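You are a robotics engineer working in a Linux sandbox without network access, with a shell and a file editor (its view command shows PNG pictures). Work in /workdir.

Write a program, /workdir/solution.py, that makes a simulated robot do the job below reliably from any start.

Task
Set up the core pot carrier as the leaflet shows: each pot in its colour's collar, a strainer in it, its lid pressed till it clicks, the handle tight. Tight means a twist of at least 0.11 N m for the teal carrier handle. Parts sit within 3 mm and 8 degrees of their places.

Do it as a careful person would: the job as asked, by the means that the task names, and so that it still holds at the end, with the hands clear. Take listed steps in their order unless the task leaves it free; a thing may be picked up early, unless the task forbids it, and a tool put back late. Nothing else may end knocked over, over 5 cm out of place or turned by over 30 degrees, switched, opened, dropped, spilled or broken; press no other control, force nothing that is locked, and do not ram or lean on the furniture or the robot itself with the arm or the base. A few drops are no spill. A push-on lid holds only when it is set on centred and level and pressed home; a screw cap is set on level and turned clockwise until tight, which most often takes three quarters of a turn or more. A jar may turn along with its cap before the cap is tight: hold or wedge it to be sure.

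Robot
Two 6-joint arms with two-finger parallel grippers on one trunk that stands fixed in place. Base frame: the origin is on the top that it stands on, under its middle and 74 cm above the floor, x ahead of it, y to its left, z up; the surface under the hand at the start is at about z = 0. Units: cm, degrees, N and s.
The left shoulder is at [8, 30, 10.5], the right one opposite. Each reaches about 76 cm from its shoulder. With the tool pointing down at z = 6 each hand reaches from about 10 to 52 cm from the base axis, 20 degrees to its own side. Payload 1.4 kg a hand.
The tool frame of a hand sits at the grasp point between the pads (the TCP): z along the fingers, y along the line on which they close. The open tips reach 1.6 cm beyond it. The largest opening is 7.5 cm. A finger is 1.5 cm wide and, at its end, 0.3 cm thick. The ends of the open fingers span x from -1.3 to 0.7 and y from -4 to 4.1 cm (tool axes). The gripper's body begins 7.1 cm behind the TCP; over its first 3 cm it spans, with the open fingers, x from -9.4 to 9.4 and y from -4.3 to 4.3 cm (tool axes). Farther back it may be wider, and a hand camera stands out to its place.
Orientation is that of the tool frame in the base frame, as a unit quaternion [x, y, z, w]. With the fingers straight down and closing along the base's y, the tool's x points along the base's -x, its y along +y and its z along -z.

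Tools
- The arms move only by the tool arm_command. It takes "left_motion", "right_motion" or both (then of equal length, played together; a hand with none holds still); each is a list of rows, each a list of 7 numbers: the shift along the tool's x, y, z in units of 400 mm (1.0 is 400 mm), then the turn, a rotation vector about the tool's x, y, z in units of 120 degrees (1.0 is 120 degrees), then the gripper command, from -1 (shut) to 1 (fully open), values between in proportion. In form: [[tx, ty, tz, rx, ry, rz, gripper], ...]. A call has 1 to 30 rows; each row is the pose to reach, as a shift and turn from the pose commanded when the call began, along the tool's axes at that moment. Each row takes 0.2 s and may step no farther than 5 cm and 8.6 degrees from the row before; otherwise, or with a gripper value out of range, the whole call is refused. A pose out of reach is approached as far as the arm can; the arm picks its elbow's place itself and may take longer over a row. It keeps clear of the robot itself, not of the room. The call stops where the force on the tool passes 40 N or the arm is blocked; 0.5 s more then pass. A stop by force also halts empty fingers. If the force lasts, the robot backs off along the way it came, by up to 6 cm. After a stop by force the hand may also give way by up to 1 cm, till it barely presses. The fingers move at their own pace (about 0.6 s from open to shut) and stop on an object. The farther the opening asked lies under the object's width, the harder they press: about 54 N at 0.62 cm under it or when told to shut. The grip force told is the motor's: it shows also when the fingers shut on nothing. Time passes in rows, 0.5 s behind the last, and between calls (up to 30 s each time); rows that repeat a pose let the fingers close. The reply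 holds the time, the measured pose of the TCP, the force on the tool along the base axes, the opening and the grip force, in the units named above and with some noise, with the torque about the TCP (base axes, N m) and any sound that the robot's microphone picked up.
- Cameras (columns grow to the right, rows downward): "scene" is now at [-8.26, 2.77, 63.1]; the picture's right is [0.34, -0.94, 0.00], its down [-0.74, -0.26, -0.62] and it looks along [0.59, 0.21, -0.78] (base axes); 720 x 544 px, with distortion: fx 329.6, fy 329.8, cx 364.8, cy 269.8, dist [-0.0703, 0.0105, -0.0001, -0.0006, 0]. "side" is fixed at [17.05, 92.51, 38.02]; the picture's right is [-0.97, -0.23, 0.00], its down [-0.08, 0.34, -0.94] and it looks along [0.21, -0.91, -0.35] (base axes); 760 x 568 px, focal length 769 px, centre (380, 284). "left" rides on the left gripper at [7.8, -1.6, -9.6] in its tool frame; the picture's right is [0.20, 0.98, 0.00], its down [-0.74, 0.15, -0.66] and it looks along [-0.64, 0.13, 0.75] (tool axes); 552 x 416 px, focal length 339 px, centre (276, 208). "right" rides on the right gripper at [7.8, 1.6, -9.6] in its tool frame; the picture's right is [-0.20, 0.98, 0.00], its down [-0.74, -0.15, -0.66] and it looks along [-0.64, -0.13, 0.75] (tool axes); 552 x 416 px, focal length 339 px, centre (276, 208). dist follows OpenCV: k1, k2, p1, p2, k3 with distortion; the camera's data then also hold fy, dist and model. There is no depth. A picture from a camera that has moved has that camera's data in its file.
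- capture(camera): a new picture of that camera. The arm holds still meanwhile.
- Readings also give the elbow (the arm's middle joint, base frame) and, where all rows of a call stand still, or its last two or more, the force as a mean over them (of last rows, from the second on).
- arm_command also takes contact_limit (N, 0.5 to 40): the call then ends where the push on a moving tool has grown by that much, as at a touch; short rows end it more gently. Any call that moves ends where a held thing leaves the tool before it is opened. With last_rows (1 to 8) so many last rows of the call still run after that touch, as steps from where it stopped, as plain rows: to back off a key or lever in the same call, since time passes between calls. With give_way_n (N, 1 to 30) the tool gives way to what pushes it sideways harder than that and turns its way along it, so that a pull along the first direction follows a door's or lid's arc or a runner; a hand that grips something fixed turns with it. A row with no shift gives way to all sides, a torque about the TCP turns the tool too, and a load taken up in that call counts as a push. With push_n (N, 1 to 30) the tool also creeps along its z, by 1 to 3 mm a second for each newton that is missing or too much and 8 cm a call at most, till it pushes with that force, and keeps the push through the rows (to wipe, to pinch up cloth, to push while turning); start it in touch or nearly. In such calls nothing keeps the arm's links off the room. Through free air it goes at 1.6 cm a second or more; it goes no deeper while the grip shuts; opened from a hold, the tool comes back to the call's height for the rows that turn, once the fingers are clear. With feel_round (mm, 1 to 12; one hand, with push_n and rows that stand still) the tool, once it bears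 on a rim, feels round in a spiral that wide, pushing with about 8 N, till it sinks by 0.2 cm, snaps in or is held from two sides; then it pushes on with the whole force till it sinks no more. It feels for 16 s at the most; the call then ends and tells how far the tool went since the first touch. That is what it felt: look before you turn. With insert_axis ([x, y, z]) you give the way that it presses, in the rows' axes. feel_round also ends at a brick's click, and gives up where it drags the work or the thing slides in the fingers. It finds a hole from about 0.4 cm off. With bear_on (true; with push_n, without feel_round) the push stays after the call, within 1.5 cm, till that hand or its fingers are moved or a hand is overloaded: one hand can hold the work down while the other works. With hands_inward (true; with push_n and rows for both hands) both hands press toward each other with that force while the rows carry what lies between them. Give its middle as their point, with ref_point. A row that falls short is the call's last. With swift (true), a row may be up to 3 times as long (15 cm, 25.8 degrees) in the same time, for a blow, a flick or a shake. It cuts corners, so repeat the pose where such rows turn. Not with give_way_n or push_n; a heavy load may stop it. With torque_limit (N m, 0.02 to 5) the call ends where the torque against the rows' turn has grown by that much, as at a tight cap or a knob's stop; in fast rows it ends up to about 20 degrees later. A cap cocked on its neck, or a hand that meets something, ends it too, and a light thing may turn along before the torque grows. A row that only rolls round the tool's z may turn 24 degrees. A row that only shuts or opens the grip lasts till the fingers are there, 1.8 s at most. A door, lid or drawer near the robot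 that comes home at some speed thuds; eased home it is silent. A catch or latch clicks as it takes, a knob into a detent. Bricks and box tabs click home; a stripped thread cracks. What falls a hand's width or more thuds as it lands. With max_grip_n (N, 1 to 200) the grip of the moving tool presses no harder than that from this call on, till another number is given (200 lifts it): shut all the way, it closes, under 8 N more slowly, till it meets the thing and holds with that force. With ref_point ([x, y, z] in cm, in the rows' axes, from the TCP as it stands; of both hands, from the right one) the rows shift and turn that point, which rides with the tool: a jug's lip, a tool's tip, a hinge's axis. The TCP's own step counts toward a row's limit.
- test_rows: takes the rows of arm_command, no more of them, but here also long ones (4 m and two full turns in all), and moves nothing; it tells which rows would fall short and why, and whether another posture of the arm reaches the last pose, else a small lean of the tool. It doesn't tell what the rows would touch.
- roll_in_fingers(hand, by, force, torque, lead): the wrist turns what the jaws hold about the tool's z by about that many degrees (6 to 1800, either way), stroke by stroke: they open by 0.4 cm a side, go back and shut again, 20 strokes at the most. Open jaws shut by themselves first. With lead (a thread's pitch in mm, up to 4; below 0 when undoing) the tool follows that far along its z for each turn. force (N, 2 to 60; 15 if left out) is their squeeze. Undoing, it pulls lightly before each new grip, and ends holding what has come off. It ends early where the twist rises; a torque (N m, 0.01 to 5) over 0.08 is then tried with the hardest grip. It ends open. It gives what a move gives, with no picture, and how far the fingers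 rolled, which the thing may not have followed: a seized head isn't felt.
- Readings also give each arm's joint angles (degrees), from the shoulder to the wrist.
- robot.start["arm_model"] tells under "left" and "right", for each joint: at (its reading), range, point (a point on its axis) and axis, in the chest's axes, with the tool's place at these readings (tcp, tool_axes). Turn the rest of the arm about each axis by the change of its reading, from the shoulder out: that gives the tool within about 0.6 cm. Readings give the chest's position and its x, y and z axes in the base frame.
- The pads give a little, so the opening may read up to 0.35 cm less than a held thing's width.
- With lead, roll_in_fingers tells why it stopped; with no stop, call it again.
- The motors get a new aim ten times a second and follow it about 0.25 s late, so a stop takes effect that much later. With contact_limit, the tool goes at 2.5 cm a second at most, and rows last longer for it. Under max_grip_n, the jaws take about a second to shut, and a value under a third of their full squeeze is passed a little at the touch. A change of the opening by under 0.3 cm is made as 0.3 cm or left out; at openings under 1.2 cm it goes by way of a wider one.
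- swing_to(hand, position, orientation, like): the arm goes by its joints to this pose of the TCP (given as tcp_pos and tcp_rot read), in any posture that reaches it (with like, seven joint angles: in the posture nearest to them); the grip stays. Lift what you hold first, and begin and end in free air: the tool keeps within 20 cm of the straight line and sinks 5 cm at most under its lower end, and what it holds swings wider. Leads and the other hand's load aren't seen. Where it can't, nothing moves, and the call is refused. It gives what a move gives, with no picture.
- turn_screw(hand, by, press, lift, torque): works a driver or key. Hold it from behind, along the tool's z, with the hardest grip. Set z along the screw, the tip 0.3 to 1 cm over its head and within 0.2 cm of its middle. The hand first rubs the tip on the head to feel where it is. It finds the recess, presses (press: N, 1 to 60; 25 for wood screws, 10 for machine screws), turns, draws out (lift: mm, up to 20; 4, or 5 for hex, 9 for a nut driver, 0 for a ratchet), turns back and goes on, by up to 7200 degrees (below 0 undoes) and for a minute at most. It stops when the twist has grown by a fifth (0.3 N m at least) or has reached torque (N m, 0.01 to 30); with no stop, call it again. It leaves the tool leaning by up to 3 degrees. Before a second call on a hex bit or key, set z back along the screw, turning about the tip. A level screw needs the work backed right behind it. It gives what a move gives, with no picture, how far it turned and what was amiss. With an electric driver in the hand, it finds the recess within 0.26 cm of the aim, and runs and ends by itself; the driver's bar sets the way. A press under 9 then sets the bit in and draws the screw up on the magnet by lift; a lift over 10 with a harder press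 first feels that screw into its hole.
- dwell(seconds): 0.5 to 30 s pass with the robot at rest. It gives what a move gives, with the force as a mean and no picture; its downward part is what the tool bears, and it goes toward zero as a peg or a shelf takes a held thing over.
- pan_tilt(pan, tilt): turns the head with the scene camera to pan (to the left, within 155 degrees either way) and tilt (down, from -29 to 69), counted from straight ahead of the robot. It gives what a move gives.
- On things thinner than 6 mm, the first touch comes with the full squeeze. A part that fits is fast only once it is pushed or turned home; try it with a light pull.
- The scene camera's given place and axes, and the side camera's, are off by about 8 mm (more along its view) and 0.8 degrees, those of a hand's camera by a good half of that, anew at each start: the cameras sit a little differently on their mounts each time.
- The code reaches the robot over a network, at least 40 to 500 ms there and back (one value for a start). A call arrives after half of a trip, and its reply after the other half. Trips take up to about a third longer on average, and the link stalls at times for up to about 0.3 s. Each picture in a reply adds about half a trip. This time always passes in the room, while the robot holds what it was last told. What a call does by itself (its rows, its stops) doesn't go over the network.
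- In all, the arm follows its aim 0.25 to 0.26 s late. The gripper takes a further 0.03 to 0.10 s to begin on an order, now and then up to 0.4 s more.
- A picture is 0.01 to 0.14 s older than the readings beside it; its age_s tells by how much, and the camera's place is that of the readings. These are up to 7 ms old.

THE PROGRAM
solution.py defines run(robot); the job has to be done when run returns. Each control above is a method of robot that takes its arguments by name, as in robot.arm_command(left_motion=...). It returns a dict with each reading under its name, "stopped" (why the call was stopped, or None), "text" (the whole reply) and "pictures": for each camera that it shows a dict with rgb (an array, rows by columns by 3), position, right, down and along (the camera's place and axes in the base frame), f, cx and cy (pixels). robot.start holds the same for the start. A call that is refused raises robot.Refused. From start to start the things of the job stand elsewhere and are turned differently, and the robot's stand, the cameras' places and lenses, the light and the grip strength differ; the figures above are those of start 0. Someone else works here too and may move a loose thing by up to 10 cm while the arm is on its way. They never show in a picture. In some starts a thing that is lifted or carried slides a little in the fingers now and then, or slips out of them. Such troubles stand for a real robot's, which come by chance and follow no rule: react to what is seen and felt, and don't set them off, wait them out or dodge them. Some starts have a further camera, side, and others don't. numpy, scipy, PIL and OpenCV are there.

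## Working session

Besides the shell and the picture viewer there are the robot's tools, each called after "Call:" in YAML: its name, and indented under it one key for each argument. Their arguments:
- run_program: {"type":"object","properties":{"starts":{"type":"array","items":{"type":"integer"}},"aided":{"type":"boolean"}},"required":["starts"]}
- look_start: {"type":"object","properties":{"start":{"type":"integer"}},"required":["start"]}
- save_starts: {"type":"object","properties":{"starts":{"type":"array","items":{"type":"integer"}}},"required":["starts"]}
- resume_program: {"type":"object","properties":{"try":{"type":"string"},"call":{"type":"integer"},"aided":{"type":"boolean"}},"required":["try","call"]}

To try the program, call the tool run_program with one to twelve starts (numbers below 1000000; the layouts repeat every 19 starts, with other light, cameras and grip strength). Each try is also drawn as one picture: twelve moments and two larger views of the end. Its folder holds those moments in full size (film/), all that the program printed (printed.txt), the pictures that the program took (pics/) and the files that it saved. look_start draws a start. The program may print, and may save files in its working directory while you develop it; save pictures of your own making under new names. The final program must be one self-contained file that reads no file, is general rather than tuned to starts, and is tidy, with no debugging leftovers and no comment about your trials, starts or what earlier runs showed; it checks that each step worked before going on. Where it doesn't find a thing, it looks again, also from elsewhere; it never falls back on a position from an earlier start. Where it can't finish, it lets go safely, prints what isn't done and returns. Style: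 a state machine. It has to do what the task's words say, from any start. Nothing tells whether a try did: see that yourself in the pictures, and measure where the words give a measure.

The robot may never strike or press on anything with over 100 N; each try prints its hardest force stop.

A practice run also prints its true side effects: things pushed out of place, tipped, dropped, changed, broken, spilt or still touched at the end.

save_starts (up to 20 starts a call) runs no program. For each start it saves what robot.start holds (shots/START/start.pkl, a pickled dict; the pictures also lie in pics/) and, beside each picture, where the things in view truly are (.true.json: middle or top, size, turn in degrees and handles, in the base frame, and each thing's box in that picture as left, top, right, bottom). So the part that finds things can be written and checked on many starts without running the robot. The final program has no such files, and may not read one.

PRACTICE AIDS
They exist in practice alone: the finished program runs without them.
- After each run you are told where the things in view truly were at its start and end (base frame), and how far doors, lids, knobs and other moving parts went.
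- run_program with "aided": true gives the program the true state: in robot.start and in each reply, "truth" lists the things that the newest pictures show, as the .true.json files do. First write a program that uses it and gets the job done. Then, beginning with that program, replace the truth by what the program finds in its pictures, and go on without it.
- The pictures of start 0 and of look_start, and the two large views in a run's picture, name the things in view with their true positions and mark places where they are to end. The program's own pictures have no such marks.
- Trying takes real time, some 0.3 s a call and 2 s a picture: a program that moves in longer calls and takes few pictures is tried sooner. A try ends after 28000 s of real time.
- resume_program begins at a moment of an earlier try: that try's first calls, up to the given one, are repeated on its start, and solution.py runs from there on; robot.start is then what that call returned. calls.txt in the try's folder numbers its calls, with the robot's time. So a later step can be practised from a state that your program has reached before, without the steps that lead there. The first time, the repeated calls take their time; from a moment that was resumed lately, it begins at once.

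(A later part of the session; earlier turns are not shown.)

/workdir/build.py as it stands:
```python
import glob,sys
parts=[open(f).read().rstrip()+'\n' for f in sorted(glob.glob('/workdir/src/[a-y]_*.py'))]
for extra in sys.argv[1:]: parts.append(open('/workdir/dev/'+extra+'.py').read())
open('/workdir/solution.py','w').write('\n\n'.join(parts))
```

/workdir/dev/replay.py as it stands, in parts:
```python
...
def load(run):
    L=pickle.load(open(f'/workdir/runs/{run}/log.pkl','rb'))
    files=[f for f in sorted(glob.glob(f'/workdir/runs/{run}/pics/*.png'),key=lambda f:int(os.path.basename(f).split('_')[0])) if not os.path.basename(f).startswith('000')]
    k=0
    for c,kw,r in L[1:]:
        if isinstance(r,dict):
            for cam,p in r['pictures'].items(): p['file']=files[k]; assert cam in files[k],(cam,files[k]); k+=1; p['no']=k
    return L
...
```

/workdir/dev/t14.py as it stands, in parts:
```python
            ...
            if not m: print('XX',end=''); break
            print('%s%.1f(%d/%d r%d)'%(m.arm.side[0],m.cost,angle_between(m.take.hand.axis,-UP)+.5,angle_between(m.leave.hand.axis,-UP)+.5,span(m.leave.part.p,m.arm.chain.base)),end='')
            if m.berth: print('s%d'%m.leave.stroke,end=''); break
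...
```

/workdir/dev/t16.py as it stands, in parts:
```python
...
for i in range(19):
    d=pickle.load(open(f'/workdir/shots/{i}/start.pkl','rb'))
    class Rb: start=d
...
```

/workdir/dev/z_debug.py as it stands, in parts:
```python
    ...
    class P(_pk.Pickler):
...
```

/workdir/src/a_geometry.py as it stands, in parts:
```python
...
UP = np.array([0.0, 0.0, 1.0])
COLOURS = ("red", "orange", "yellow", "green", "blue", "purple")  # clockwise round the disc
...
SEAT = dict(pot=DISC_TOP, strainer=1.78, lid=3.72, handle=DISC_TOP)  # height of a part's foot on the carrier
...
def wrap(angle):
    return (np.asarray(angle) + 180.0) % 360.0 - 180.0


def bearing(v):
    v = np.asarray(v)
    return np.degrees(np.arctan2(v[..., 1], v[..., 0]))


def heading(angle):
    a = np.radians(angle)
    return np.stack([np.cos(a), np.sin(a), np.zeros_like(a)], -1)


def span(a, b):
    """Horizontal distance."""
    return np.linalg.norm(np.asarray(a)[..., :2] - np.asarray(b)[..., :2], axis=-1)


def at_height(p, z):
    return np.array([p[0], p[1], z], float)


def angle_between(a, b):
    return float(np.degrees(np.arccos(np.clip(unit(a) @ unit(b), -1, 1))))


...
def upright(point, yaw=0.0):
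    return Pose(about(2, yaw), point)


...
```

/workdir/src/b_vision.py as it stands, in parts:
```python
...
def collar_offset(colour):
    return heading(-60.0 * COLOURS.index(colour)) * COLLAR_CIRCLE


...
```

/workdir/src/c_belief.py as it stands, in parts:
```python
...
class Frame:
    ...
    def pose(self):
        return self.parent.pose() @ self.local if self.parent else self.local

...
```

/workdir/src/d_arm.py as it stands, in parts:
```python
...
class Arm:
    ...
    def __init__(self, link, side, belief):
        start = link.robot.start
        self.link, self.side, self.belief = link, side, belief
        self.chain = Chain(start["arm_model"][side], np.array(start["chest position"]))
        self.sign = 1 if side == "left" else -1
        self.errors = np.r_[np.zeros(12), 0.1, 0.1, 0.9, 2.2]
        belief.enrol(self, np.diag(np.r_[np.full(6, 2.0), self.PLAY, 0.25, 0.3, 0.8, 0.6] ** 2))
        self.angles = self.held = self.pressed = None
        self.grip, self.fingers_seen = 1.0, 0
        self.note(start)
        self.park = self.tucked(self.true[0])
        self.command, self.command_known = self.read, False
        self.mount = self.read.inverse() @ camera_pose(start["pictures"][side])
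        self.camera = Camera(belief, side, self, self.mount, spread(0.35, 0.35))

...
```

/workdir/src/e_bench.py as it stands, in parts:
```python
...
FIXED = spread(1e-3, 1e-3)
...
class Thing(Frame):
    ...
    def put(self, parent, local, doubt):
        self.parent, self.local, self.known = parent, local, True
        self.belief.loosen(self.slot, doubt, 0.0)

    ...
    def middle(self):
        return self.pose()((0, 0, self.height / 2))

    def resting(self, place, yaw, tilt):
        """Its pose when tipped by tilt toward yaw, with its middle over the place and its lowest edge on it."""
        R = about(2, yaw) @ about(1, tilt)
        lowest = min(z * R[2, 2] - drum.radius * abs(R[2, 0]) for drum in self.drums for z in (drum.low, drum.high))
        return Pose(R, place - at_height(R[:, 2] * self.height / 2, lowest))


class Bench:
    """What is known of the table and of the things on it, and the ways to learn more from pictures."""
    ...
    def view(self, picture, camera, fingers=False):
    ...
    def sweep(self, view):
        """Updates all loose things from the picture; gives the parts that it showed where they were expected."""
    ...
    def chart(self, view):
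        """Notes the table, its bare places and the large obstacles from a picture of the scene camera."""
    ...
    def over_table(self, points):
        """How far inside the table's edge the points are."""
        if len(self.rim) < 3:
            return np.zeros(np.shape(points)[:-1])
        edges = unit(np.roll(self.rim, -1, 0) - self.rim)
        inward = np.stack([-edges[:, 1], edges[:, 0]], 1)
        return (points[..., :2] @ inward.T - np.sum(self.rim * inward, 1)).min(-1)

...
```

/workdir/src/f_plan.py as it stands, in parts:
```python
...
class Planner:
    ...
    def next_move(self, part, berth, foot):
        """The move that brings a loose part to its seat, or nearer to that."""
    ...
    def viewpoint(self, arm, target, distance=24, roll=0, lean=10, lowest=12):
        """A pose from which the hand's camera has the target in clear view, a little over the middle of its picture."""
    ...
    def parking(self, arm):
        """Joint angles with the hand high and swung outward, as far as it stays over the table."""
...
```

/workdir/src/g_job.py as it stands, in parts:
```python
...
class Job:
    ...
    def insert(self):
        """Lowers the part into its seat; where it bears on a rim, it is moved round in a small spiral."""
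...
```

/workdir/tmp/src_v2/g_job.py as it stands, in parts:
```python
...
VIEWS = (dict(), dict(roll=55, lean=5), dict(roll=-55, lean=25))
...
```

```bash
cd /workdir/dev && cat > t19.py <<'E'
# dry planning for a handle moved by up to 10 cm
import sys; sys.path.insert(0,'/workdir/dev')
from lib import *
rng=np.random.default_rng(int(sys.argv[1]))
for i,h in ((9,(1,-46)),(8,(7.5,-48)),(0,(16,-9)),(4,(-2.5,-47))):
    d=pickle.load(open(f'/workdir/shots/{i}/start.pkl','rb'))
    class Rb: start=d
    B=Bench(Rb); P=Planner(B); v=B.view(d['pictures']['scene'],B.scene); B.chart(v); B.sweep(v); H=B.parts[-1]
    B.bare|=(B.over_table(B.grid)>0)&(span(B.grid,np.array([*h,0]))<18)
    for a in B.arms: a.park=P.parking(a)
    for k,q in enumerate(B.parts[:-1]):
        q.put(B.disc,upright(at_height(collar_offset(COLOURS[k%6]),SEAT[q.kind])),FIXED); q.berth=COLOURS[k%6]
    for n in range(7):
        while True:
            base=min((a.chain.base for a in B.arms),key=lambda b:span(b,np.array(h))); p=at_height(h,0)+heading(bearing(base-at_height(h,0))+rng.uniform(-60,60))*rng.uniform(5,10); H.put(None,H.resting(p,rng.uniform(0,360),90),FIXED)
            if min(span(H.pose()((0,0,z)),base) for z in (0,3.6,7.2))>6.5: break
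        t=time.time(); print(i,'r %.0f az %.0f yaw %.0f'%(span(p,base),bearing(p-base),wrap(bearing(H.pose().axis)-bearing(p-base))),'view',[''.join(a.side[0] for a in B.arms if P.viewpoint(a,H.middle(),distance=22,lowest=10,**how)) for how in VIEWS],end=' ')
        for n in range(4):
            m=P.next_move(H,'centre',at_height(B.disc.pose().p,1.6))
            if not m: print('XX',end=''); break
            print('%s%.1f(%d/%d r%d)'%(m.arm.side[0],m.cost,angle_between(m.take.hand.axis,-UP)+.5,angle_between(m.leave.hand.axis,-UP)+.5,span(m.leave.part.p,m.arm.chain.base)),end='')
            if m.berth: print('s%d'%m.leave.stroke,end=''); break
            H.local=m.leave.part
        print(' %.1fs'%(time.time()-t))
E
python t19.py 1; cd ..; python build.py z_debug
```

```text
9 r 14 az -130 yaw -78 view ['r', 'r', 'r'] r7.3(4/4 r33)r3.0(38/52 r27)r1.8(0/0 r22)s180 2.1s
9 r 12 az -129 yaw -33 view ['r', 'r', 'r'] r7.9(4/4 r27)r3.4(38/52 r25)r1.8(0/0 r22)s180 2.2s
9 r 14 az -76 yaw -90 view ['lr', 'lr', 'lr'] r3.5(24/66 r30)r1.8(0/0 r22)s180 0.8s
9 r 11 az -105 yaw -110 view ['r', 'r', 'r'] r10.6(22/22 r29)r3.1(38/52 r25)r1.8(0/0 r22)s180 1.7s
9 r 12 az -90 yaw -0 view ['lr', 'lr', 'lr'] r3.6(24/66 r30)r1.8(0/0 r22)s180 0.8s
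9 r 11 az -89 yaw 82 view ['lr', 'lr', 'lr'] r3.5(24/66 r30)r1.8(0/0 r22)s180 0.7s
9 r 14 az -138 yaw -27 view ['lr', 'lr', 'lr'] r8.5(12/12 r25)r3.5(24/66 r29)r1.8(0/0 r22)s180 1.5s
8 r 13 az -74 yaw 63 view ['lr', 'lr', 'lr'] r3.5(24/66 r29)r1.8(0/0 r16)s180 0.8s
8 r 12 az -86 yaw -50 view ['lr', 'lr', 'lr'] r3.5(24/66 r29)r1.8(0/0 r16)s180 0.8s
8 r 12 az -107 yaw 77 view ['r', 'r', 'r'] r3.5(24/66 r29)r1.8(0/0 r16)s180 0.8s
8 r 15 az -61 yaw -134 view ['lr', 'lr', 'lr'] r3.9(30/60 r27)r1.8(0/0 r16)s180 1.0s
8 r 15 az -59 yaw 6 view ['lr', 'lr', 'lr'] r3.7(24/66 r29)r1.8(0/0 r16)s180 0.9s
8 r 12 az -91 yaw 33 view ['lr', 'lr', 'lr'] r3.6(24/66 r29)r1.8(0/0 r16)s180 0.9s
8 r 10 az -86 yaw -3 view ['lr', 'lr', 'lr'] r3.6(24/66 r29)r1.8(0/0 r16)s180 0.8s
0 r 18 az 85 yaw 161 view ['lr', 'lr', 'lr'] r6.9(4/4 r36)r3.2(38/52 r31)l1.9(0/0 r35)s180 2.4s
0 r 19 az 54 yaw -125 view ['lr', 'lr', 'lr'] r3.5(38/52 r32)l1.9(0/0 r35)s180 1.2s
0 r 19 az 74 yaw -126 view ['lr', 'lr', 'lr'] r3.4(38/52 r32)l1.9(0/0 r35)s180 1.2s
0 r 18 az 43 yaw 127 view ['lr', 'lr', 'lr'] r3.5(38/52 r32)l1.9(0/0 r35)s180 1.2s
0 r 19 az 72 yaw 161 view ['lr', 'lr', 'lr'] r4.8(30/60 r32)l1.9(0/0 r35)s180 1.0s
0 r 16 az 49 yaw 52 view ['lr', 'lr', 'lr'] l3.1(38/52 r30)l1.9(0/0 r35)s180 1.1s
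0 r 17 az 80 yaw -150 view ['lr', 'lr', 'lr'] r7.9(12/12 r34)r3.2(38/52 r30)l1.9(0/0 r35)s180 2.5s
4 r 16 az -133 yaw -53 view ['lr', 'lr', 'lr'] r8.1(20/20 r25)r3.5(24/66 r30)r1.8(0/0 r22)s180 2.0s
4 r 15 az -137 yaw -11 view ['lr', 'lr', 'lr'] r3.9(24/66 r30)r1.8(0/0 r22)s180 0.9s
4 r 16 az -91 yaw 61 view ['lr', 'lr', 'lr'] r3.5(24/66 r30)r1.8(0/0 r22)s180 0.9s
4 r 13 az -144 yaw 21 view ['lr', 'lr', 'lr'] r3.6(24/66 r30)r1.8(0/0 r22)s180 0.8s
4 r 12 az -95 yaw 171 view ['lr', 'lr', 'lr'] XX 0.4s
4 r 15 az -129 yaw 67 view ['r', 'r', 'r'] r3.5(24/66 r30)r1.8(0/0 r22)s180 0.9s
4 r 14 az -99 yaw -147 view ['lr', 'lr', 'lr'] r9.4(22/22 r28)r3.1(38/52 r26)r1.8(0/0 r22)s180 1.7s
```

Call:
run_program:
  starts: [0,2,8,13]
  aided: true

```text
start 0: the program ran to its end; ended at 1013 s after 619 calls; force stops 0; side effects: none; picture: runs/015_start0/film.png
truly, at the start (base frame, cm): carrier disc middle [36.9, 13.8, 1.1], turned 153.0 degrees; red core pot middle [37.8, -11.0, 1.9], turned -90.0 degrees; white core strainer middle [44.5, -11.0, 2.2], turned -90.0 degrees; orange core pot middle [37.8, 45.8, 1.9], turned -90.0 degrees; white core strainer middle [44.5, 45.8, 2.2], turned -90.0 degrees; yellow core pot middle [37.8, 32.2, 1.9], turned -90.0 degrees; white core strainer middle [44.5, 32.2, 2.2], turned -90.0 degrees; green core pot middle [37.8, -17.8, 1.9], turned -90.0 degrees; white core strainer middle [44.5, -17.8, 2.2], turned -90.0 degrees; blue core pot middle [37.8, -4.2, 1.9], turned -90.0 degrees; white core strainer middle [44.5, -4.2, 2.2], turned -90.0 degrees; purple core pot middle [37.8, 39.0, 1.9], turned -90.0 degrees; white core strainer middle [44.5, 39.0, 2.2], turned -90.0 degrees; pale blue pot lid middle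 [31.1, -11.0, 1.3], turned -90.0 degrees; pale blue pot lid middle [31.1, 45.8, 1.3], turned -90.0 degrees; pale blue pot lid middle [31.1, 32.2, 1.3], turned -90.0 degrees
truly, at the end (base frame, cm): carrier disc middle [36.8, 13.8, 1.1], turned 153.0 degrees; red core pot middle [34.4, 8.8, 2.8], turned -82.0 degrees; white core strainer middle [31.3, 13.5, 3.5], turned -39.0 degrees; orange core pot middle [31.3, 13.5, 2.8], turned -132.0 degrees; white core strainer middle [34.3, 8.7, 3.5], turned -142.0 degrees; yellow core pot middle [33.8, 18.5, 2.8], turned -110.0 degrees; white core strainer middle [40.0, 9.2, 3.5], turned -123.0 degrees; green core pot middle [39.4, 18.8, 2.8], turned 10.0 degrees; white core strainer middle [33.8, 18.6, 3.5], turned 9.0 degrees; blue core pot middle [42.5, 14.2, 2.8], turned -60.0 degrees; white core strainer middle [39.4, 18.9, 3.5], turned -69.0 degrees; purple core pot middle [39.9, 9.1, 2.8], turned -134.0 degrees; white core strainer middle [42.5, 14.1, 3.5], turned -139.0 degrees; pale blue pot lid middle [31.3, 13.5, 4.7], turned -99.0 degrees; pale blue pot lid middle [34.4, 8.8, 4.7], turned -136.0 degrees; pale blue pot lid middle [39.9, 9.1, 4.7], turned -146.0 degrees

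start 2: the program ran to its end; ended at 514 s after 436 calls; force stops 0; side effects: none; picture: runs/015_start2/film.png
truly, at the start (base frame, cm): carrier disc middle [33.1, -7.2, 1.1], turned 42.0 degrees; red core pot middle [55.7, -23.5, 1.9], turned -45.0 degrees; white core strainer middle [60.5, -18.7, 2.2], turned -45.0 degrees; orange core pot middle [17.1, 18.4, 1.9], turned -45.0 degrees; white core strainer middle [21.8, 23.2, 2.2], turned -45.0 degrees; yellow core pot middle [26.7, 8.8, 1.9], turned -45.0 degrees; white core strainer middle [31.4, 13.5, 2.2], turned -45.0 degrees; green core pot middle [60.5, -28.3, 1.9], turned -45.0 degrees; white core strainer middle [65.3, -23.5, 2.2], turned -45.0 degrees; blue core pot middle [50.9, -18.7, 1.9], turned -45.0 degrees; white core strainer middle [55.6, -13.9, 2.2], turned -45.0 degrees; purple core pot middle [21.9, 13.6, 1.9], turned -45.0 degrees; white core strainer middle [26.6, 18.3, 2.2], turned -45.0 degrees; pale blue pot lid middle [51.0, -28.2, 1.3], turned -45.0 degrees; pale blue pot lid middle [12.3, 13.7, 1.3], turned -45.0 degrees; pale blue pot lid middle [22.0, 4.1, 1.3], turned -45.0 degrees
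truly, at the end (base frame, cm): carrier disc middle [33.1, -7.2, 1.1], turned 42.0 degrees; red core pot middle [29.3, -3.1, 2.8], turned 5.0 degrees; white core strainer middle [37.0, -11.4, 3.5], turned -18.0 degrees; orange core pot middle [34.8, -1.8, 2.8], turned -82.0 degrees; white core strainer middle [29.2, -3.2, 3.5], turned -107.0 degrees; yellow core pot middle [38.6, -6.0, 2.8], turned -53.0 degrees; white core strainer middle [38.5, -6.0, 3.5], turned -77.0 degrees; green core pot middle [37.0, -11.4, 2.8], turned -17.0 degrees; white core strainer middle [31.3, -12.7, 3.5], turned -16.0 degrees; blue core pot middle [31.3, -12.7, 2.8], turned -15.0 degrees; white core strainer middle [27.6, -8.4, 3.5], turned -25.0 degrees; purple core pot middle [27.6, -8.4, 2.8], turned -55.0 degrees; white core strainer middle [34.9, -1.8, 3.5], turned -44.0 degrees; pale blue pot lid middle [51.0, -28.2, 1.3], turned -45.0 degrees; pale blue pot lid middle [28.7, -3.3, 5.1], turned -49.0 degrees; pale blue pot lid middle [38.6, -6.0, 4.7], turned -96.0 degrees
Not done: lid (red)
Not done: lid (blue)
Not done: lid (purple)
Not done: handle (centre)

start 8: the program ran to its end; ended at 944 s after 677 calls; force stops 0; side effects: none; picture: runs/015_start8/film.png
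truly, at the start (base frame, cm): carrier disc middle [21.1, -23.9, 1.1], turned 89.0 degrees; red core pot middle [32.8, -46.0, 1.9], turned -90.0 degrees; white core strainer middle [39.5, -46.0, 2.2], turned -90.0 degrees; orange core pot middle [33.1, 10.3, 1.9], turned -82.0 degrees; white core strainer middle [39.8, 11.2, 2.2], turned -82.0 degrees; yellow core pot middle [35.1, -3.2, 1.9], turned -82.0 degrees; white core strainer middle [41.7, -2.2, 2.2], turned -82.0 degrees; green core pot middle [32.8, -52.8, 1.9], turned -90.0 degrees; white core strainer middle [39.5, -52.8, 2.2], turned -90.0 degrees; blue core pot middle [32.8, -39.2, 1.9], turned -90.0 degrees; white core strainer middle [39.5, -39.2, 2.2], turned -90.0 degrees; purple core pot middle [34.1, 3.6, 1.9], turned -82.0 degrees; white core strainer middle [40.7, 4.5, 2.2], turned -82.0 degrees; pale blue pot lid middle [26.1, -46.0, 1.3], turned -90.0 degrees; pale blue pot lid middle [26.5, 9.3, 1.3], turned -82.0 degrees; pale blue pot lid middle [28.4, -4.1, 1.3], turned -82.0 degrees
truly, at the end (base frame, cm): carrier disc middle [20.6, -24.4, 1.1], turned 95.0 degrees; red core pot middle [15.1, -24.8, 2.8], turned -46.0 degrees; white core strainer middle [23.0, -19.4, 3.5], turned -40.0 degrees; orange core pot middle [17.5, -19.8, 2.8], turned -112.0 degrees; white core strainer middle [15.0, -24.9, 3.5], turned -140.0 degrees; yellow core pot middle [23.0, -19.4, 2.8], turned -96.0 degrees; white core strainer middle [17.4, -19.8, 3.5], turned -105.0 degrees; green core pot middle [26.1, -24.0, 2.8], turned -55.0 degrees; white core strainer middle [23.9, -29.1, 3.5], turned -42.0 degrees; blue core pot middle [23.9, -29.0, 2.8], turned -74.0 degrees; white core strainer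 middle [26.0, -24.0, 3.5], turned -54.0 degrees; purple core pot middle [18.3, -29.4, 2.8], turned -145.0 degrees; white core strainer middle [18.2, -29.5, 3.5], turned -151.0 degrees; pale blue pot lid middle [26.1, -24.0, 4.7], turned -3.0 degrees; pale blue pot lid middle [15.1, -24.8, 4.7], turned -56.0 degrees; pale blue pot lid middle [17.5, -19.8, 4.7], turned -120.0 degrees

start 13: the program ran to its end; ended at 291 s after 160 calls; force stops 0; side effects: none; picture: runs/015_start13/film.png
truly, at the start (base frame, cm): carrier disc middle [39.4, -5.4, 1.1], turned -39.0 degrees; red core pot middle [55.7, -23.5, 1.9], turned -45.0 degrees; white core strainer middle [60.5, -18.7, 2.2], turned -45.0 degrees; orange core pot middle [17.4, 15.8, 1.9], turned -42.0 degrees; white core strainer middle [21.9, 20.8, 2.2], turned -42.0 degrees; yellow core pot middle [27.6, 6.8, 1.9], turned -42.0 degrees; white core strainer middle [32.0, 11.8, 2.2], turned -42.0 degrees; green core pot middle [60.5, -28.3, 1.9], turned -45.0 degrees; white core strainer middle [65.3, -23.5, 2.2], turned -45.0 degrees; blue core pot middle [50.9, -18.7, 1.9], turned -45.0 degrees; white core strainer middle [55.6, -13.9, 2.2], turned -45.0 degrees; purple core pot middle [22.5, 11.3, 1.9], turned -42.0 degrees; white core strainer middle [27.0, 16.3, 2.2], turned -42.0 degrees; pale blue pot lid middle [51.0, -28.2, 1.3], turned -45.0 degrees; pale blue pot lid middle [13.0, 10.8, 1.3], turned -42.0 degrees; pale blue pot lid middle [23.1, 1.8, 1.3], turned -42.0 degrees
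truly, at the end (base frame, cm): carrier disc middle [39.4, -5.4, 1.1], turned -39.0 degrees; red core pot middle [42.9, -1.2, 2.8], turned -5.0 degrees; white core strainer middle [60.5, -18.7, 2.2], turned -45.0 degrees; orange core pot middle [44.8, -6.4, 2.8], turned -62.0 degrees; white core strainer middle [21.9, 20.8, 2.2], turned -42.0 degrees; yellow core pot middle [41.3, -10.6, 2.8], turned -71.0 degrees; white core strainer middle [32.0, 11.8, 2.2], turned -42.0 degrees; green core pot middle [35.8, -9.7, 2.8], turned -15.0 degrees; white core strainer middle [65.3, -23.5, 2.2], turned -45.0 degrees; blue core pot middle [48.0, -20.0, 2.0], turned -90.0 degrees; white core strainer middle [55.6, -13.9, 2.2], turned -45.0 degrees; purple core pot middle [37.4, -0.2, 2.8], turned -42.0 degrees; white core strainer middle [27.0, 16.3, 2.2], turned -42.0 degrees; pale blue pot lid middle [51.0, -28.2, 1.3], turned -45.0 degrees; pale blue pot lid middle [13.0, 10.8, 1.3], turned -42.0 degrees; pale blue pot lid middle [23.1, 1.8, 1.3], turned -42.0 degrees
Not done: pot (blue)
Not done: strainer (red)
Not done: strainer (orange)
Not done: strainer (yellow)
Not done: strainer (green)
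Not done: strainer (blue)
Not done: strainer (purple)
Not done: lid (red)
Not done: lid (orange)
Not done: lid (yellow)
Not done: lid (green)
Not done: lid (blue)
Not done: lid (purple)
Not done: handle (centre)
```

View /workdir/runs/015_start0/film.png

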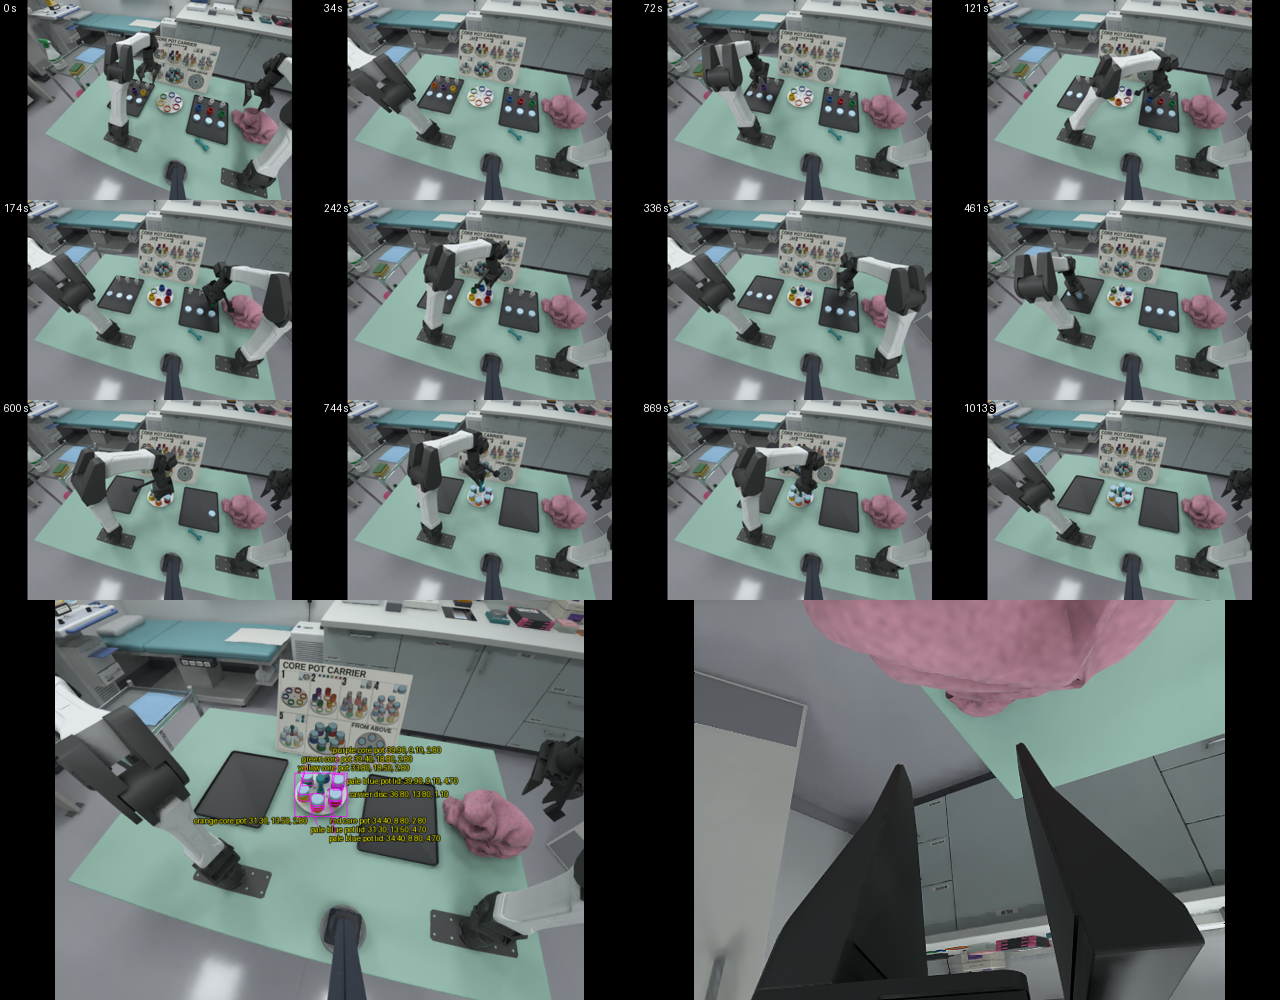

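```bash
cd /workdir; cat > dev/brief.sh <<'E'
#!/bin/bash
# states in brief
grep -E "^[A-Z]|BAD|REFUSED|cpu|snap|click|thud|crack|stop|Error" $1/notes.txt | awk '{ if ($1 ~ /^(GRASP|CARRY|ALIGN|INSERT|RELEASE|CHECK|CHOOSE|SEIZE|SCREW|REGRIP|CALIBRATE)$/) printf "%s ", tolower(substr($1,1,3)); else if ($0 ~ /snap/) printf "SNAP%s ", $1; else printf "\n%s | ", substr($0,1,'${2:-125}') }'; echo
E
chmod +x dev/brief.sh; dev/brief.sh runs/015_start0
```

```text
SURVEY t0 None | 
   cpu 3.5 | cho cal cho cal cho cal cho cal cho cal cho cal cho 
APPROACH t47 yellow pot left -> yellow cost 1.2 take [  5.  10. 110. 168.   1.   5.] lean 12 leave [-22.   6. 108. 168.  -0.  | gra car ali ins rel che cho 
APPROACH t68 purple pot left -> purple cost 1.1 take [ 17.  12. 110. 168.   1.   7.] lean 12 leave [-32.  26. 103. 168.  -0.  | gra car ali ins rel che cho 
APPROACH t93 orange pot left -> orange cost 1.1 take [ 28.  17. 108. 169.   4.  18.] lean 12 leave [-33.   6. 108. 168.  -1.  | gra car ali ins rel che cho 
APPROACH t118 blue pot left -> blue cost 1.2 take [-47.  43.  94. 168.   1.   3.] lean 12 leave [-23.  25. 103. 168.  -1.  -3 | gra car ali ins rel che cho 
APPROACH t140 red pot right -> red cost 1.4 take [ 31.  22. 107. 168.  -2.  -8.] lean 12 leave [ 55.  48.  89. 168.   1.   4. | 
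      BAD green pot sup 0.16/117 chi 2 step [-0.03 -0.17 -0.03] [ 0.1  0.1 -0.1] at [ 37.76 -17.52   0.37] tilt 0.0 | 
      BAD green pot sup 0.19/114 chi 4 step [-0.16 -0.17  0.01] [ 0.1  0.  -0.1] at [ 37.76 -17.52   0.37] tilt 0.0 | 
      BAD red pot sup 0.90/138 chi 35 step [-0.72  0.02 -0.08] [ 0.3 -0.4  0.3] at [ 37.68 -10.78   0.37] tilt 0.0 | 
      BAD red pot sup 0.91/138 chi 35 step [-0.72  0.02 -0.08] [ 0.3 -0.4  0.3] at [ 37.68 -10.78   0.37] tilt 0.0 | 
      BAD lid sup 0.05/44 chi 0 step [ 0.01 -0.01 -0.01] [-0. -0. -0.] at [30.86 -4.06  0.37] tilt 0.0 | 
      BAD lid sup 0.08/43 chi 2 step [-0.04  0.13  0.04] [-0.2 -0.1  0.1] at [30.86 -4.06  0.37] tilt 0.0 | gra car ali ins rel che cho 
APPROACH t167 green pot right -> [11.4  0.4  0. ] cost 1.9 take [ 22.  15. 109. 169.  -4. -18.] lean 12 leave [ 80.   9. 111. | 
      BAD lid sup 0.10/41 chi 0 step [ 0.   -0.   -0.03] [ 0. -0.  0.] at [ 30.89 -10.79   0.37] tilt 0.0 | 
      BAD lid sup 0.08/41 chi 0 step [ 0.    0.02 -0.04] [-0.1 -0.   0. ] at [ 30.89 -10.79   0.37] tilt 0.0 | gra 
SET_DOWN t178 green pot | cho 
APPROACH t189 green pot left -> green cost 1.1 take [-79.   7. 111. 168.   0.   1.] lean 12 leave [-18.  15. 107. 168.   0.   | 
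      BAD green pot sup 0.14/138 chi 3 step [-0.17 -0.16  0.06] [ 0.2 -0.  -0.1] at [11.59  0.54  0.  ] tilt 0.0 | 
      BAD green pot sup 0.78/139 chi 142 step [ 0.08 -2.11  0.16] [-1.   0.4  0.3] at [11.59  0.54  0.  ] tilt 0.0 | cho 
APPROACH t200 green pot left -> green cost 1.1 take [-80.  11. 111. 168.   0.   0.] lean 12 leave [-18.  15. 107. 168.   0.   | gra car ali ins rel che cho 
APPROACH t228 strainer left -> purple cost 0.8 take [  4.  22. 104. 168.   1.   4.] lean 12 leave [-31.  24.  99. 168.  -0.   | gra car ali ins 
      BAD purple pot sup 0.38/42 chi 2 step [-0.01  0.01  0.02] [-0.7 -0.6 -0. ] at [39.25  9.62  1.23] tilt 1.0 loc [2.83 4. | rel che 
      BAD purple pot sup 0.34/75 chi 2 step [-0.08  0.02  0.13] [-1.  -0.7  0. ] at [39.26  9.62  1.23] tilt 1.0 loc [2.83 4. | cho 
APPROACH t252 strainer left -> blue cost 0.8 take [ 15.  24. 103. 168.  -1.  -5.] lean 12 leave [-23.  24.  99. 168.   1.   7 | gra car ali ins 
      BAD blue pot sup 0.44/47 chi 0 step [-0.04  0.02  0.05] [ 0.4  0.  -0. ] at [41.68 14.73  1.18] tilt 0.6 loc [-2.85  4. | rel che cho 
APPROACH t276 strainer left -> red cost 0.7 take [ 24.  28. 101. 168.   1.   4.] lean 12 leave [-37.  15. 102. 168.  -1.  -7. | gra car ali ins 
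      BAD red pot sup 0.25/42 chi 0 step [-0.05  0.01  0.05] [-0.2 -0.1 -0. ] at [33.67  9.17  1.28] tilt 0.8 loc [5.63 0.02  | rel che 
      BAD red pot sup 0.47/73 chi 0 step [ 0.04 -0.03 -0.06] [-0.3  0.1  0. ] at [33.66  9.17  1.28] tilt 0.8 loc [5.63 0.02  | cho 
APPROACH t304 strainer left -> green cost 1.2 take [-41.  48.  89. 162.  -0.  -1.] lean 18 leave [-18.   9. 104. 162.   1.    | gra car ali ins 
      BAD green pot sup 0.29/57 chi 0 step [-0.03  0.01  0.03] [ 0.   0.5 -0. ] at [38.48 19.33  1.19] tilt 1.1 loc [-5.61 -0 | rel che cho 
APPROACH t326 strainer right -> orange cost 1.3 take [ 28.  29. 102. 163.   5.  17.] lean 18 leave [ 61.  47.  86. 162.   0.  | gra car ali ins 
      BAD orange pot sup 0.42/48 chi 0 step [-0.02 -0.04  0.04] [0.1 0.1 0. ] at [30.41 13.99  1.34] tilt 0.3 loc [ 2.8  -4.9 | rel che cho 
APPROACH t356 strainer right -> [17.  2.  0.] cost 1.4 take [ 18.  28. 101. 168.  -0.  -2.] lean 12 leave [ 71.  15. 107. 168 | gra 
SET_DOWN t368 strainer | cho 
APPROACH t378 strainer left -> yellow cost 0.7 take [-68.   7. 109. 168.   0.   2.] lean 12 leave [-22.   3. 104. 168.   2.   | 
      BAD strainer sup 0.20/143 chi 1 step [-0.17 -0.06  0.07] [-0.   0.1 -0.1] at [17.16  2.16  0.  ] tilt 0.0 | 
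      BAD strainer sup 0.79/144 chi 99 step [-0.06 -1.44  0.33] [-0.2 -0.3 -0.1] at [17.16  2.16  0.  ] tilt 0.0 | gra car ali ins rel che cho 
APPROACH t412 lid left -> purple cost 1.0 take [  6.  -5. 113. 168.  -3. -14.] lean 12 leave [-31.  24.  99. 168.  -2. -11.] | gra car 
      BAD purple pot sup 0.37/75 chi 2 step [-0.02  0.02  0.04] [-0.6 -0.9 -0. ] at [39.16  9.54  1.23] tilt 1.0 loc [2.83 4. | ali 
      BAD purple pot sup 0.30/59 chi 1 step [-0.02  0.03  0.04] [-0.3 -0.6 -0. ] at [39.16  9.54  1.23] tilt 1.0 loc [2.83 4. | 
      BAD purple pot sup 0.15/36 chi 0 step [-0.01  0.    0.01] [ 0. -0. -0.] at [39.17  9.54  1.23] tilt 1.0 loc [2.83 4.89  | 
      BAD purple pot sup 0.29/12 chi 0 step [ 0.01  0.   -0.01] [ 0.1 -0.1  0. ] at [39.17  9.55  1.23] tilt 1.0 loc [2.83 4. | ins 
      BAD purple pot sup 0.00/11 chi 0 step [0. 0. 0.] [0. 0. 0.] at [39.14  9.52  1.23] tilt 1.0 loc [2.83 4.89 1.26] | rel che 
      BAD purple pot sup 0.00/0 chi 0 step [0. 0. 0.] [0. 0. 0.] at [39.14  9.52  1.23] tilt 1.0 loc [2.83 4.89 1.26] | 
PRESS t436 purple lid | 
      BAD purple pot sup 0.00/4 chi 0 step [0. 0. 0.] [0. 0. 0.] at [39.15  9.52  1.23] tilt 1.0 loc [2.83 4.89 1.26] | SNAP#313 cho 
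APPROACH t452 lid left -> blue cost 1.1 take [ 22.  -2. 113. 169.  -6. -27.] lean 12 leave [-23.  24.  99. 168.   1.   6.] | gra car ali 
      BAD blue pot sup 0.30/58 chi 0 step [ 0.04  0.02 -0.06] [-0.1  0.2  0. ] at [41.58 14.61  1.22] tilt 0.7 loc [-2.85  4. | 
      BAD blue pot sup 0.53/16 chi 1 step [ 0.02  0.02 -0.03] [-0.3  0.4  0. ] at [41.59 14.61  1.21] tilt 0.7 loc [-2.85  4. | ins 
      BAD blue pot sup 0.60/13 chi 0 step [-0.01 -0.02  0.02] [-0.1 -0.  -0. ] at [41.59 14.59  1.21] tilt 0.7 loc [-2.85  4. | rel che 
      BAD blue pot sup 0.00/0 chi 0 step [0. 0. 0.] [0. 0. 0.] at [41.6  14.59  1.21] tilt 0.7 loc [-2.85  4.83  1.24] | 
PRESS t474 blue lid | 
      BAD blue pot sup 0.00/2 chi 0 step [0. 0. 0.] [0. 0. 0.] at [41.59 14.59  1.21] tilt 0.7 loc [-2.85  4.83  1.24] | SNAP#340 cho 
APPROACH t490 lid left -> red cost 0.9 take [ 35.   5. 113. 168.   1.   4.] lean 12 leave [-37.  15. 102. 169.  -3. -17.] | gra car 
      BAD red pot sup 0.39/74 chi 0 step [ 0.06 -0.02 -0.09] [-0.1 -0.   0. ] at [33.55  9.06  1.28] tilt 0.8 loc [5.63 0.02  | ali 
      BAD red pot sup 0.27/56 chi 0 step [-0.   -0.01  0.  ] [-0.   0.1 -0. ] at [33.55  9.05  1.28] tilt 0.8 loc [5.63 0.02  | 
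      BAD red pot sup 0.38/31 chi 0 step [-0.02 -0.    0.02] [-0.1  0.1  0. ] at [33.56  9.06  1.28] tilt 0.8 loc [5.63 0.02  | 
      BAD red pot sup 0.63/14 chi 0 step [-0.03 -0.    0.03] [ 0.   0.1 -0. ] at [33.57  9.07  1.28] tilt 0.8 loc [5.63 0.02  | 
      BAD red pot sup 0.70/13 chi 0 step [-0.03  0.01  0.03] [ 0.1 -0.  -0. ] at [33.57  9.07  1.28] tilt 0.8 loc [5.63 0.02  | ins 
      BAD red pot sup 0.25/46 chi 0 step [ 0.04 -0.01 -0.04] [-0.  -0.1 -0. ] at [33.51  8.99  1.28] tilt 0.8 loc [5.63 0.02  | car 
      BAD red pot sup 0.37/73 chi 0 step [ 0.03 -0.   -0.05] [-0.1 -0.  -0. ] at [33.51  8.98  1.28] tilt 0.8 loc [5.63 0.02  | ali 
      BAD red pot sup 0.21/58 chi 0 step [ 0.01  0.01 -0.01] [ 0.2 -0.  -0. ] at [33.5   8.98  1.28] tilt 0.8 loc [5.63 0.02  | 
      BAD red pot sup 0.70/18 chi 1 step [-0.01  0.02  0.01] [0.2 0.3 0. ] at [33.52  8.99  1.28] tilt 0.8 loc [5.63 0.02 1.3 | ins 
      BAD red pot sup 0.64/20 chi 1 step [ 0.    0.01 -0.  ] [-0.2  0.6  0.1] at [33.52  9.    1.28] tilt 0.8 loc [5.63 0.02  | rel che 
      BAD red pot sup 0.00/0 chi 0 step [0. 0. 0.] [0. 0. 0.] at [33.53  9.01  1.28] tilt 0.8 loc [5.63 0.02 1.3 ] | 
PRESS t525 red lid | 
      BAD red pot sup 0.00/3 chi 0 step [0. 0. 0.] [0. 0. 0.] at [33.53  9.01  1.28] tilt 0.8 loc [5.63 0.02 1.3 ] | SNAP#378 cho 
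APPROACH t538 lid left -> green cost 0.9 take [-54.  33. 103. 168.  -1.  -4.] lean 12 leave [-19.  14. 103. 169.   4.  21.] | gra car 
      BAD green pot sup 0.40/74 chi 0 step [ 0.01  0.   -0.01] [ 0.5  0.1 -0. ] at [38.42 19.16  1.19] tilt 1.3 loc [-5.62 -0 | ali 
      BAD green pot sup 0.25/59 chi 0 step [ 0.01 -0.02 -0.02] [-0. -0.  0.] at [38.42 19.15  1.19] tilt 1.3 loc [-5.62 -0.01 | 
      BAD green pot sup 0.65/12 chi 0 step [-0.02  0.    0.02] [-0.1  0.   0. ] at [38.42 19.15  1.19] tilt 1.3 loc [-5.62 -0 | ins 
      BAD green pot sup 0.20/48 chi 0 step [ 0.05 -0.03 -0.07] [-0.  -0.2  0. ] at [38.39 19.15  1.19] tilt 1.3 loc [-5.62 -0 | car 
      BAD green pot sup 0.36/74 chi 1 step [-0.05  0.05  0.1 ] [0.2 0.2 0. ] at [38.39 19.15  1.19] tilt 1.3 loc [-5.62 -0.01 | ali 
      BAD green pot sup 0.29/58 chi 1 step [ 0.03  0.01 -0.03] [ 0.2 -0.3 -0. ] at [38.4  19.14  1.19] tilt 1.3 loc [-5.62 -0 | 
      BAD green pot sup 0.38/30 chi 1 step [ 0.02  0.02 -0.02] [0.1 0.1 0. ] at [38.4  19.14  1.19] tilt 1.3 loc [-5.62 -0.01 | 
      BAD green pot sup 0.70/12 chi 1 step [ 0.03  0.01 -0.03] [ 0.1 -0.  -0. ] at [38.4  19.14  1.19] tilt 1.3 loc [-5.62 -0 | ins 
      BAD green pot sup 0.00/9 chi 0 step [0. 0. 0.] [0. 0. 0.] at [38.42 19.14  1.19] tilt 1.3 loc [-5.62 -0.01  1.21] | rel che 
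      BAD green pot sup 0.00/0 chi 0 step [0. 0. 0.] [0. 0. 0.] at [38.42 19.13  1.19] tilt 1.3 loc [-5.62 -0.01  1.21] | 
PRESS t570 green lid | 
      BAD green pot sup 0.00/3 chi 0 step [0. 0. 0.] [0. 0. 0.] at [38.43 19.17  1.19] tilt 1.3 loc [-5.62 -0.01  1.21] | SNAP#418 cho 
APPROACH t588 lid left -> orange cost 1.0 take [-59.  47.  93. 168.   0.   1.] lean 12 leave [-34.   4. 104. 170.   7.  35.] | gra car ali 
      BAD orange pot sup 0.24/52 chi 1 step [ 0.05 -0.04 -0.08] [ 0.1 -0.  -0. ] at [30.3  13.75  1.33] tilt 0.5 loc [ 2.8  - | 
      BAD orange pot sup 0.61/17 chi 0 step [ 0.02 -0.01 -0.02] [0.1 0.  0. ] at [30.29 13.74  1.33] tilt 0.5 loc [ 2.8  -4.9 | 
      BAD orange pot sup 0.61/12 chi 0 step [ 0.02 -0.01 -0.03] [ 0.1 -0.1 -0. ] at [30.29 13.74  1.33] tilt 0.5 loc [ 2.79 - | 
      BAD orange pot sup 0.72/12 chi 1 step [ 0.03 -0.01 -0.04] [ 0.1 -0.1 -0. ] at [30.29 13.74  1.33] tilt 0.5 loc [ 2.79 - | ins 
      BAD orange pot sup 0.28/42 chi 1 step [ 0.05 -0.04 -0.08] [ 0.1 -0.1 -0. ] at [30.28 13.76  1.33] tilt 0.5 loc [ 2.79 - | car 
      BAD orange pot sup 0.46/74 chi 3 step [ 0.07 -0.05 -0.13] [0.6 0.5 0.1] at [30.29 13.76  1.33] tilt 0.5 loc [ 2.8  -4.9 | ali 
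      BAD orange pot sup 0.27/54 chi 1 step [ 0.04 -0.02 -0.06] [ 0.1 -0.3 -0. ] at [30.28 13.75  1.33] tilt 0.5 loc [ 2.79 - | 
      BAD orange pot sup 0.49/22 chi 1 step [ 0.03 -0.02 -0.05] [0.5 0.1 0. ] at [30.28 13.75  1.33] tilt 0.5 loc [ 2.79 -4.9 | ins 
      BAD orange pot sup 0.00/6 chi 0 step [0. 0. 0.] [0. 0. 0.] at [30.29 13.75  1.33] tilt 0.5 loc [ 2.79 -4.9   1.35] | rel che 
      BAD orange pot sup 0.00/0 chi 0 step [0. 0. 0.] [0. 0. 0.] at [30.3  13.76  1.33] tilt 0.5 loc [ 2.79 -4.9   1.35] | 
PRESS t622 orange lid | 
      BAD orange pot sup 0.00/2 chi 0 step [0. 0. 0.] [0. 0. 0.] at [30.3  13.77  1.33] tilt 0.5 loc [ 2.8  -4.9   1.35] | SNAP#457 cho 
APPROACH t636 lid left -> yellow cost 2.4 take [-62.  50.  93. 156.   3.   7.] lean 24 leave [-29.   0. 105. 171. -22. -67.] | gra car ali 
      BAD yellow pot sup 0.23/48 chi 0 step [ 0.06  0.07 -0.08] [-0.  0. -0.] at [32.78 18.81  1.3 ] tilt 0.7 loc [-2.79 -4.8 | 
      BAD yellow pot sup 0.48/24 chi 0 step [ 0.04  0.05 -0.06] [-0.2  0.1 -0. ] at [32.78 18.81  1.3 ] tilt 0.7 loc [-2.79 - | 
      BAD yellow pot sup 0.41/26 chi 0 step [ 0.03  0.04 -0.05] [-0.2  0.2 -0. ] at [32.79 18.81  1.29] tilt 0.7 loc [-2.79 - | ins 
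      BAD yellow pot sup 0.29/23 chi 0 step [ 0.    0.01 -0.01] [ 0. -0. -0.] at [32.79 18.81  1.29] tilt 0.7 loc [-2.79 -4.8 | rel che 
      BAD yellow pot sup 0.00/3 chi 0 step [0. 0. 0.] [0. 0. 0.] at [32.79 18.81  1.3 ] tilt 0.7 loc [-2.79 -4.89  1.32] | 
PRESS t664 yellow lid | 
      BAD yellow pot sup 0.00/5 chi 0 step [0. 0. 0.] [0. 0. 0.] at [32.79 18.79  1.3 ] tilt 0.7 loc [-2.79 -4.89  1.32] | SNAP#489 cho 
APPROACH t682 handle right -> [19.03  8.18  1.32] cost 6.7 take [ 63.  -7. 113. 175.   0.   1.] lean 5 leave [ 71.  23. 109.  | 
      BAD handle sup 0.16/151 chi 1 step [-0.18  0.17  0.19] [ 0.1 -0.   0.6] at [18.08 -6.62  1.35] tilt 90.6 | 
      BAD handle sup 0.31/149 chi 1 step [-0.28  1.02  0.07] [-0.4  0.2 -1.6] at [18.08 -6.62  1.35] tilt 90.6 | 
      BAD handle sup 0.16/151 chi 1 step [-0.18  0.17  0.19] [ 0.1 -0.   0.6] at [18.08 -6.62  1.35] tilt 90.6 | 
EXAMINE t692 handle | cho 
APPROACH t694 handle right -> [17.8  4.8  0. ] cost 3.6 take [ 67. -31. 107. 150.   4.   7.] lean 30 leave [ 43.  30. 125. 19 | gra 
RECOVER t700 handle | cho 
APPROACH t701 handle right -> [17.8  4.8  0. ] cost 3.8 take [ 67. -32. 106. 150.   4.   7.] lean 30 leave [ 43.  30. 125. 19 | gra 
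SET_DOWN t709 handle | cho 
APPROACH t722 handle left -> centre cost 1.7 take [-64.  12. 101. 180.  -0.  -4.] lean 0 leave [-21.  16.  97. 180.  -0. -81. | gra car 
      BAD green lid sup 0.00/2 chi 0 step [0. 0. 0.] [0. 0. 0.] at [38.22 19.24  3.7 ] tilt 0.0 loc [-5.62  0.01  3.72] | ali 
      BAD green lid sup 1.00/13 chi 1 step [ 0.03 -0.01  0.03] [ 0.2 -0.1 -0. ] at [38.24 19.23  3.7 ] tilt 0.0 loc [-5.62  0 | 
      BAD green lid sup 0.00/11 chi 0 step [ 0.01 -0.01  0.02] [ 0.1 -0.1 -0. ] at [38.23 19.15  3.7 ] tilt 0.0 loc [-5.62  0 | 
      BAD green lid sup 0.00/11 chi 0 step [0. 0. 0.] [0. 0. 0.] at [38.23 19.12  3.7 ] tilt 0.0 loc [-5.62  0.01  3.72] | ins 
      BAD green lid sup 0.00/11 chi 0 step [ 0.01 -0.01  0.04] [ 0.1  0.  -0. ] at [38.24 19.04  3.7 ] tilt 0.0 loc [-5.62  0 | rel scr reg sei scr reg sei scr reg sei scr reg sei scr reg sei scr reg sei scr reg sei scr reg sei scr reg sei scr reg sei scr reg sei scr 
  #609 t995.0 arm l n25 [35.66 14.06  8.66] F [-1.1  2.3  0.5] Tz -0.12 w 2.47 g 31.6 stopped in row 24 (left hand): the torq | 
TIGHTEN t995 centre handle | reg che cho 
VERIFY t1004 centre handle | cho 
FINISH t1008 centre handle | 
END t1013 | 
```

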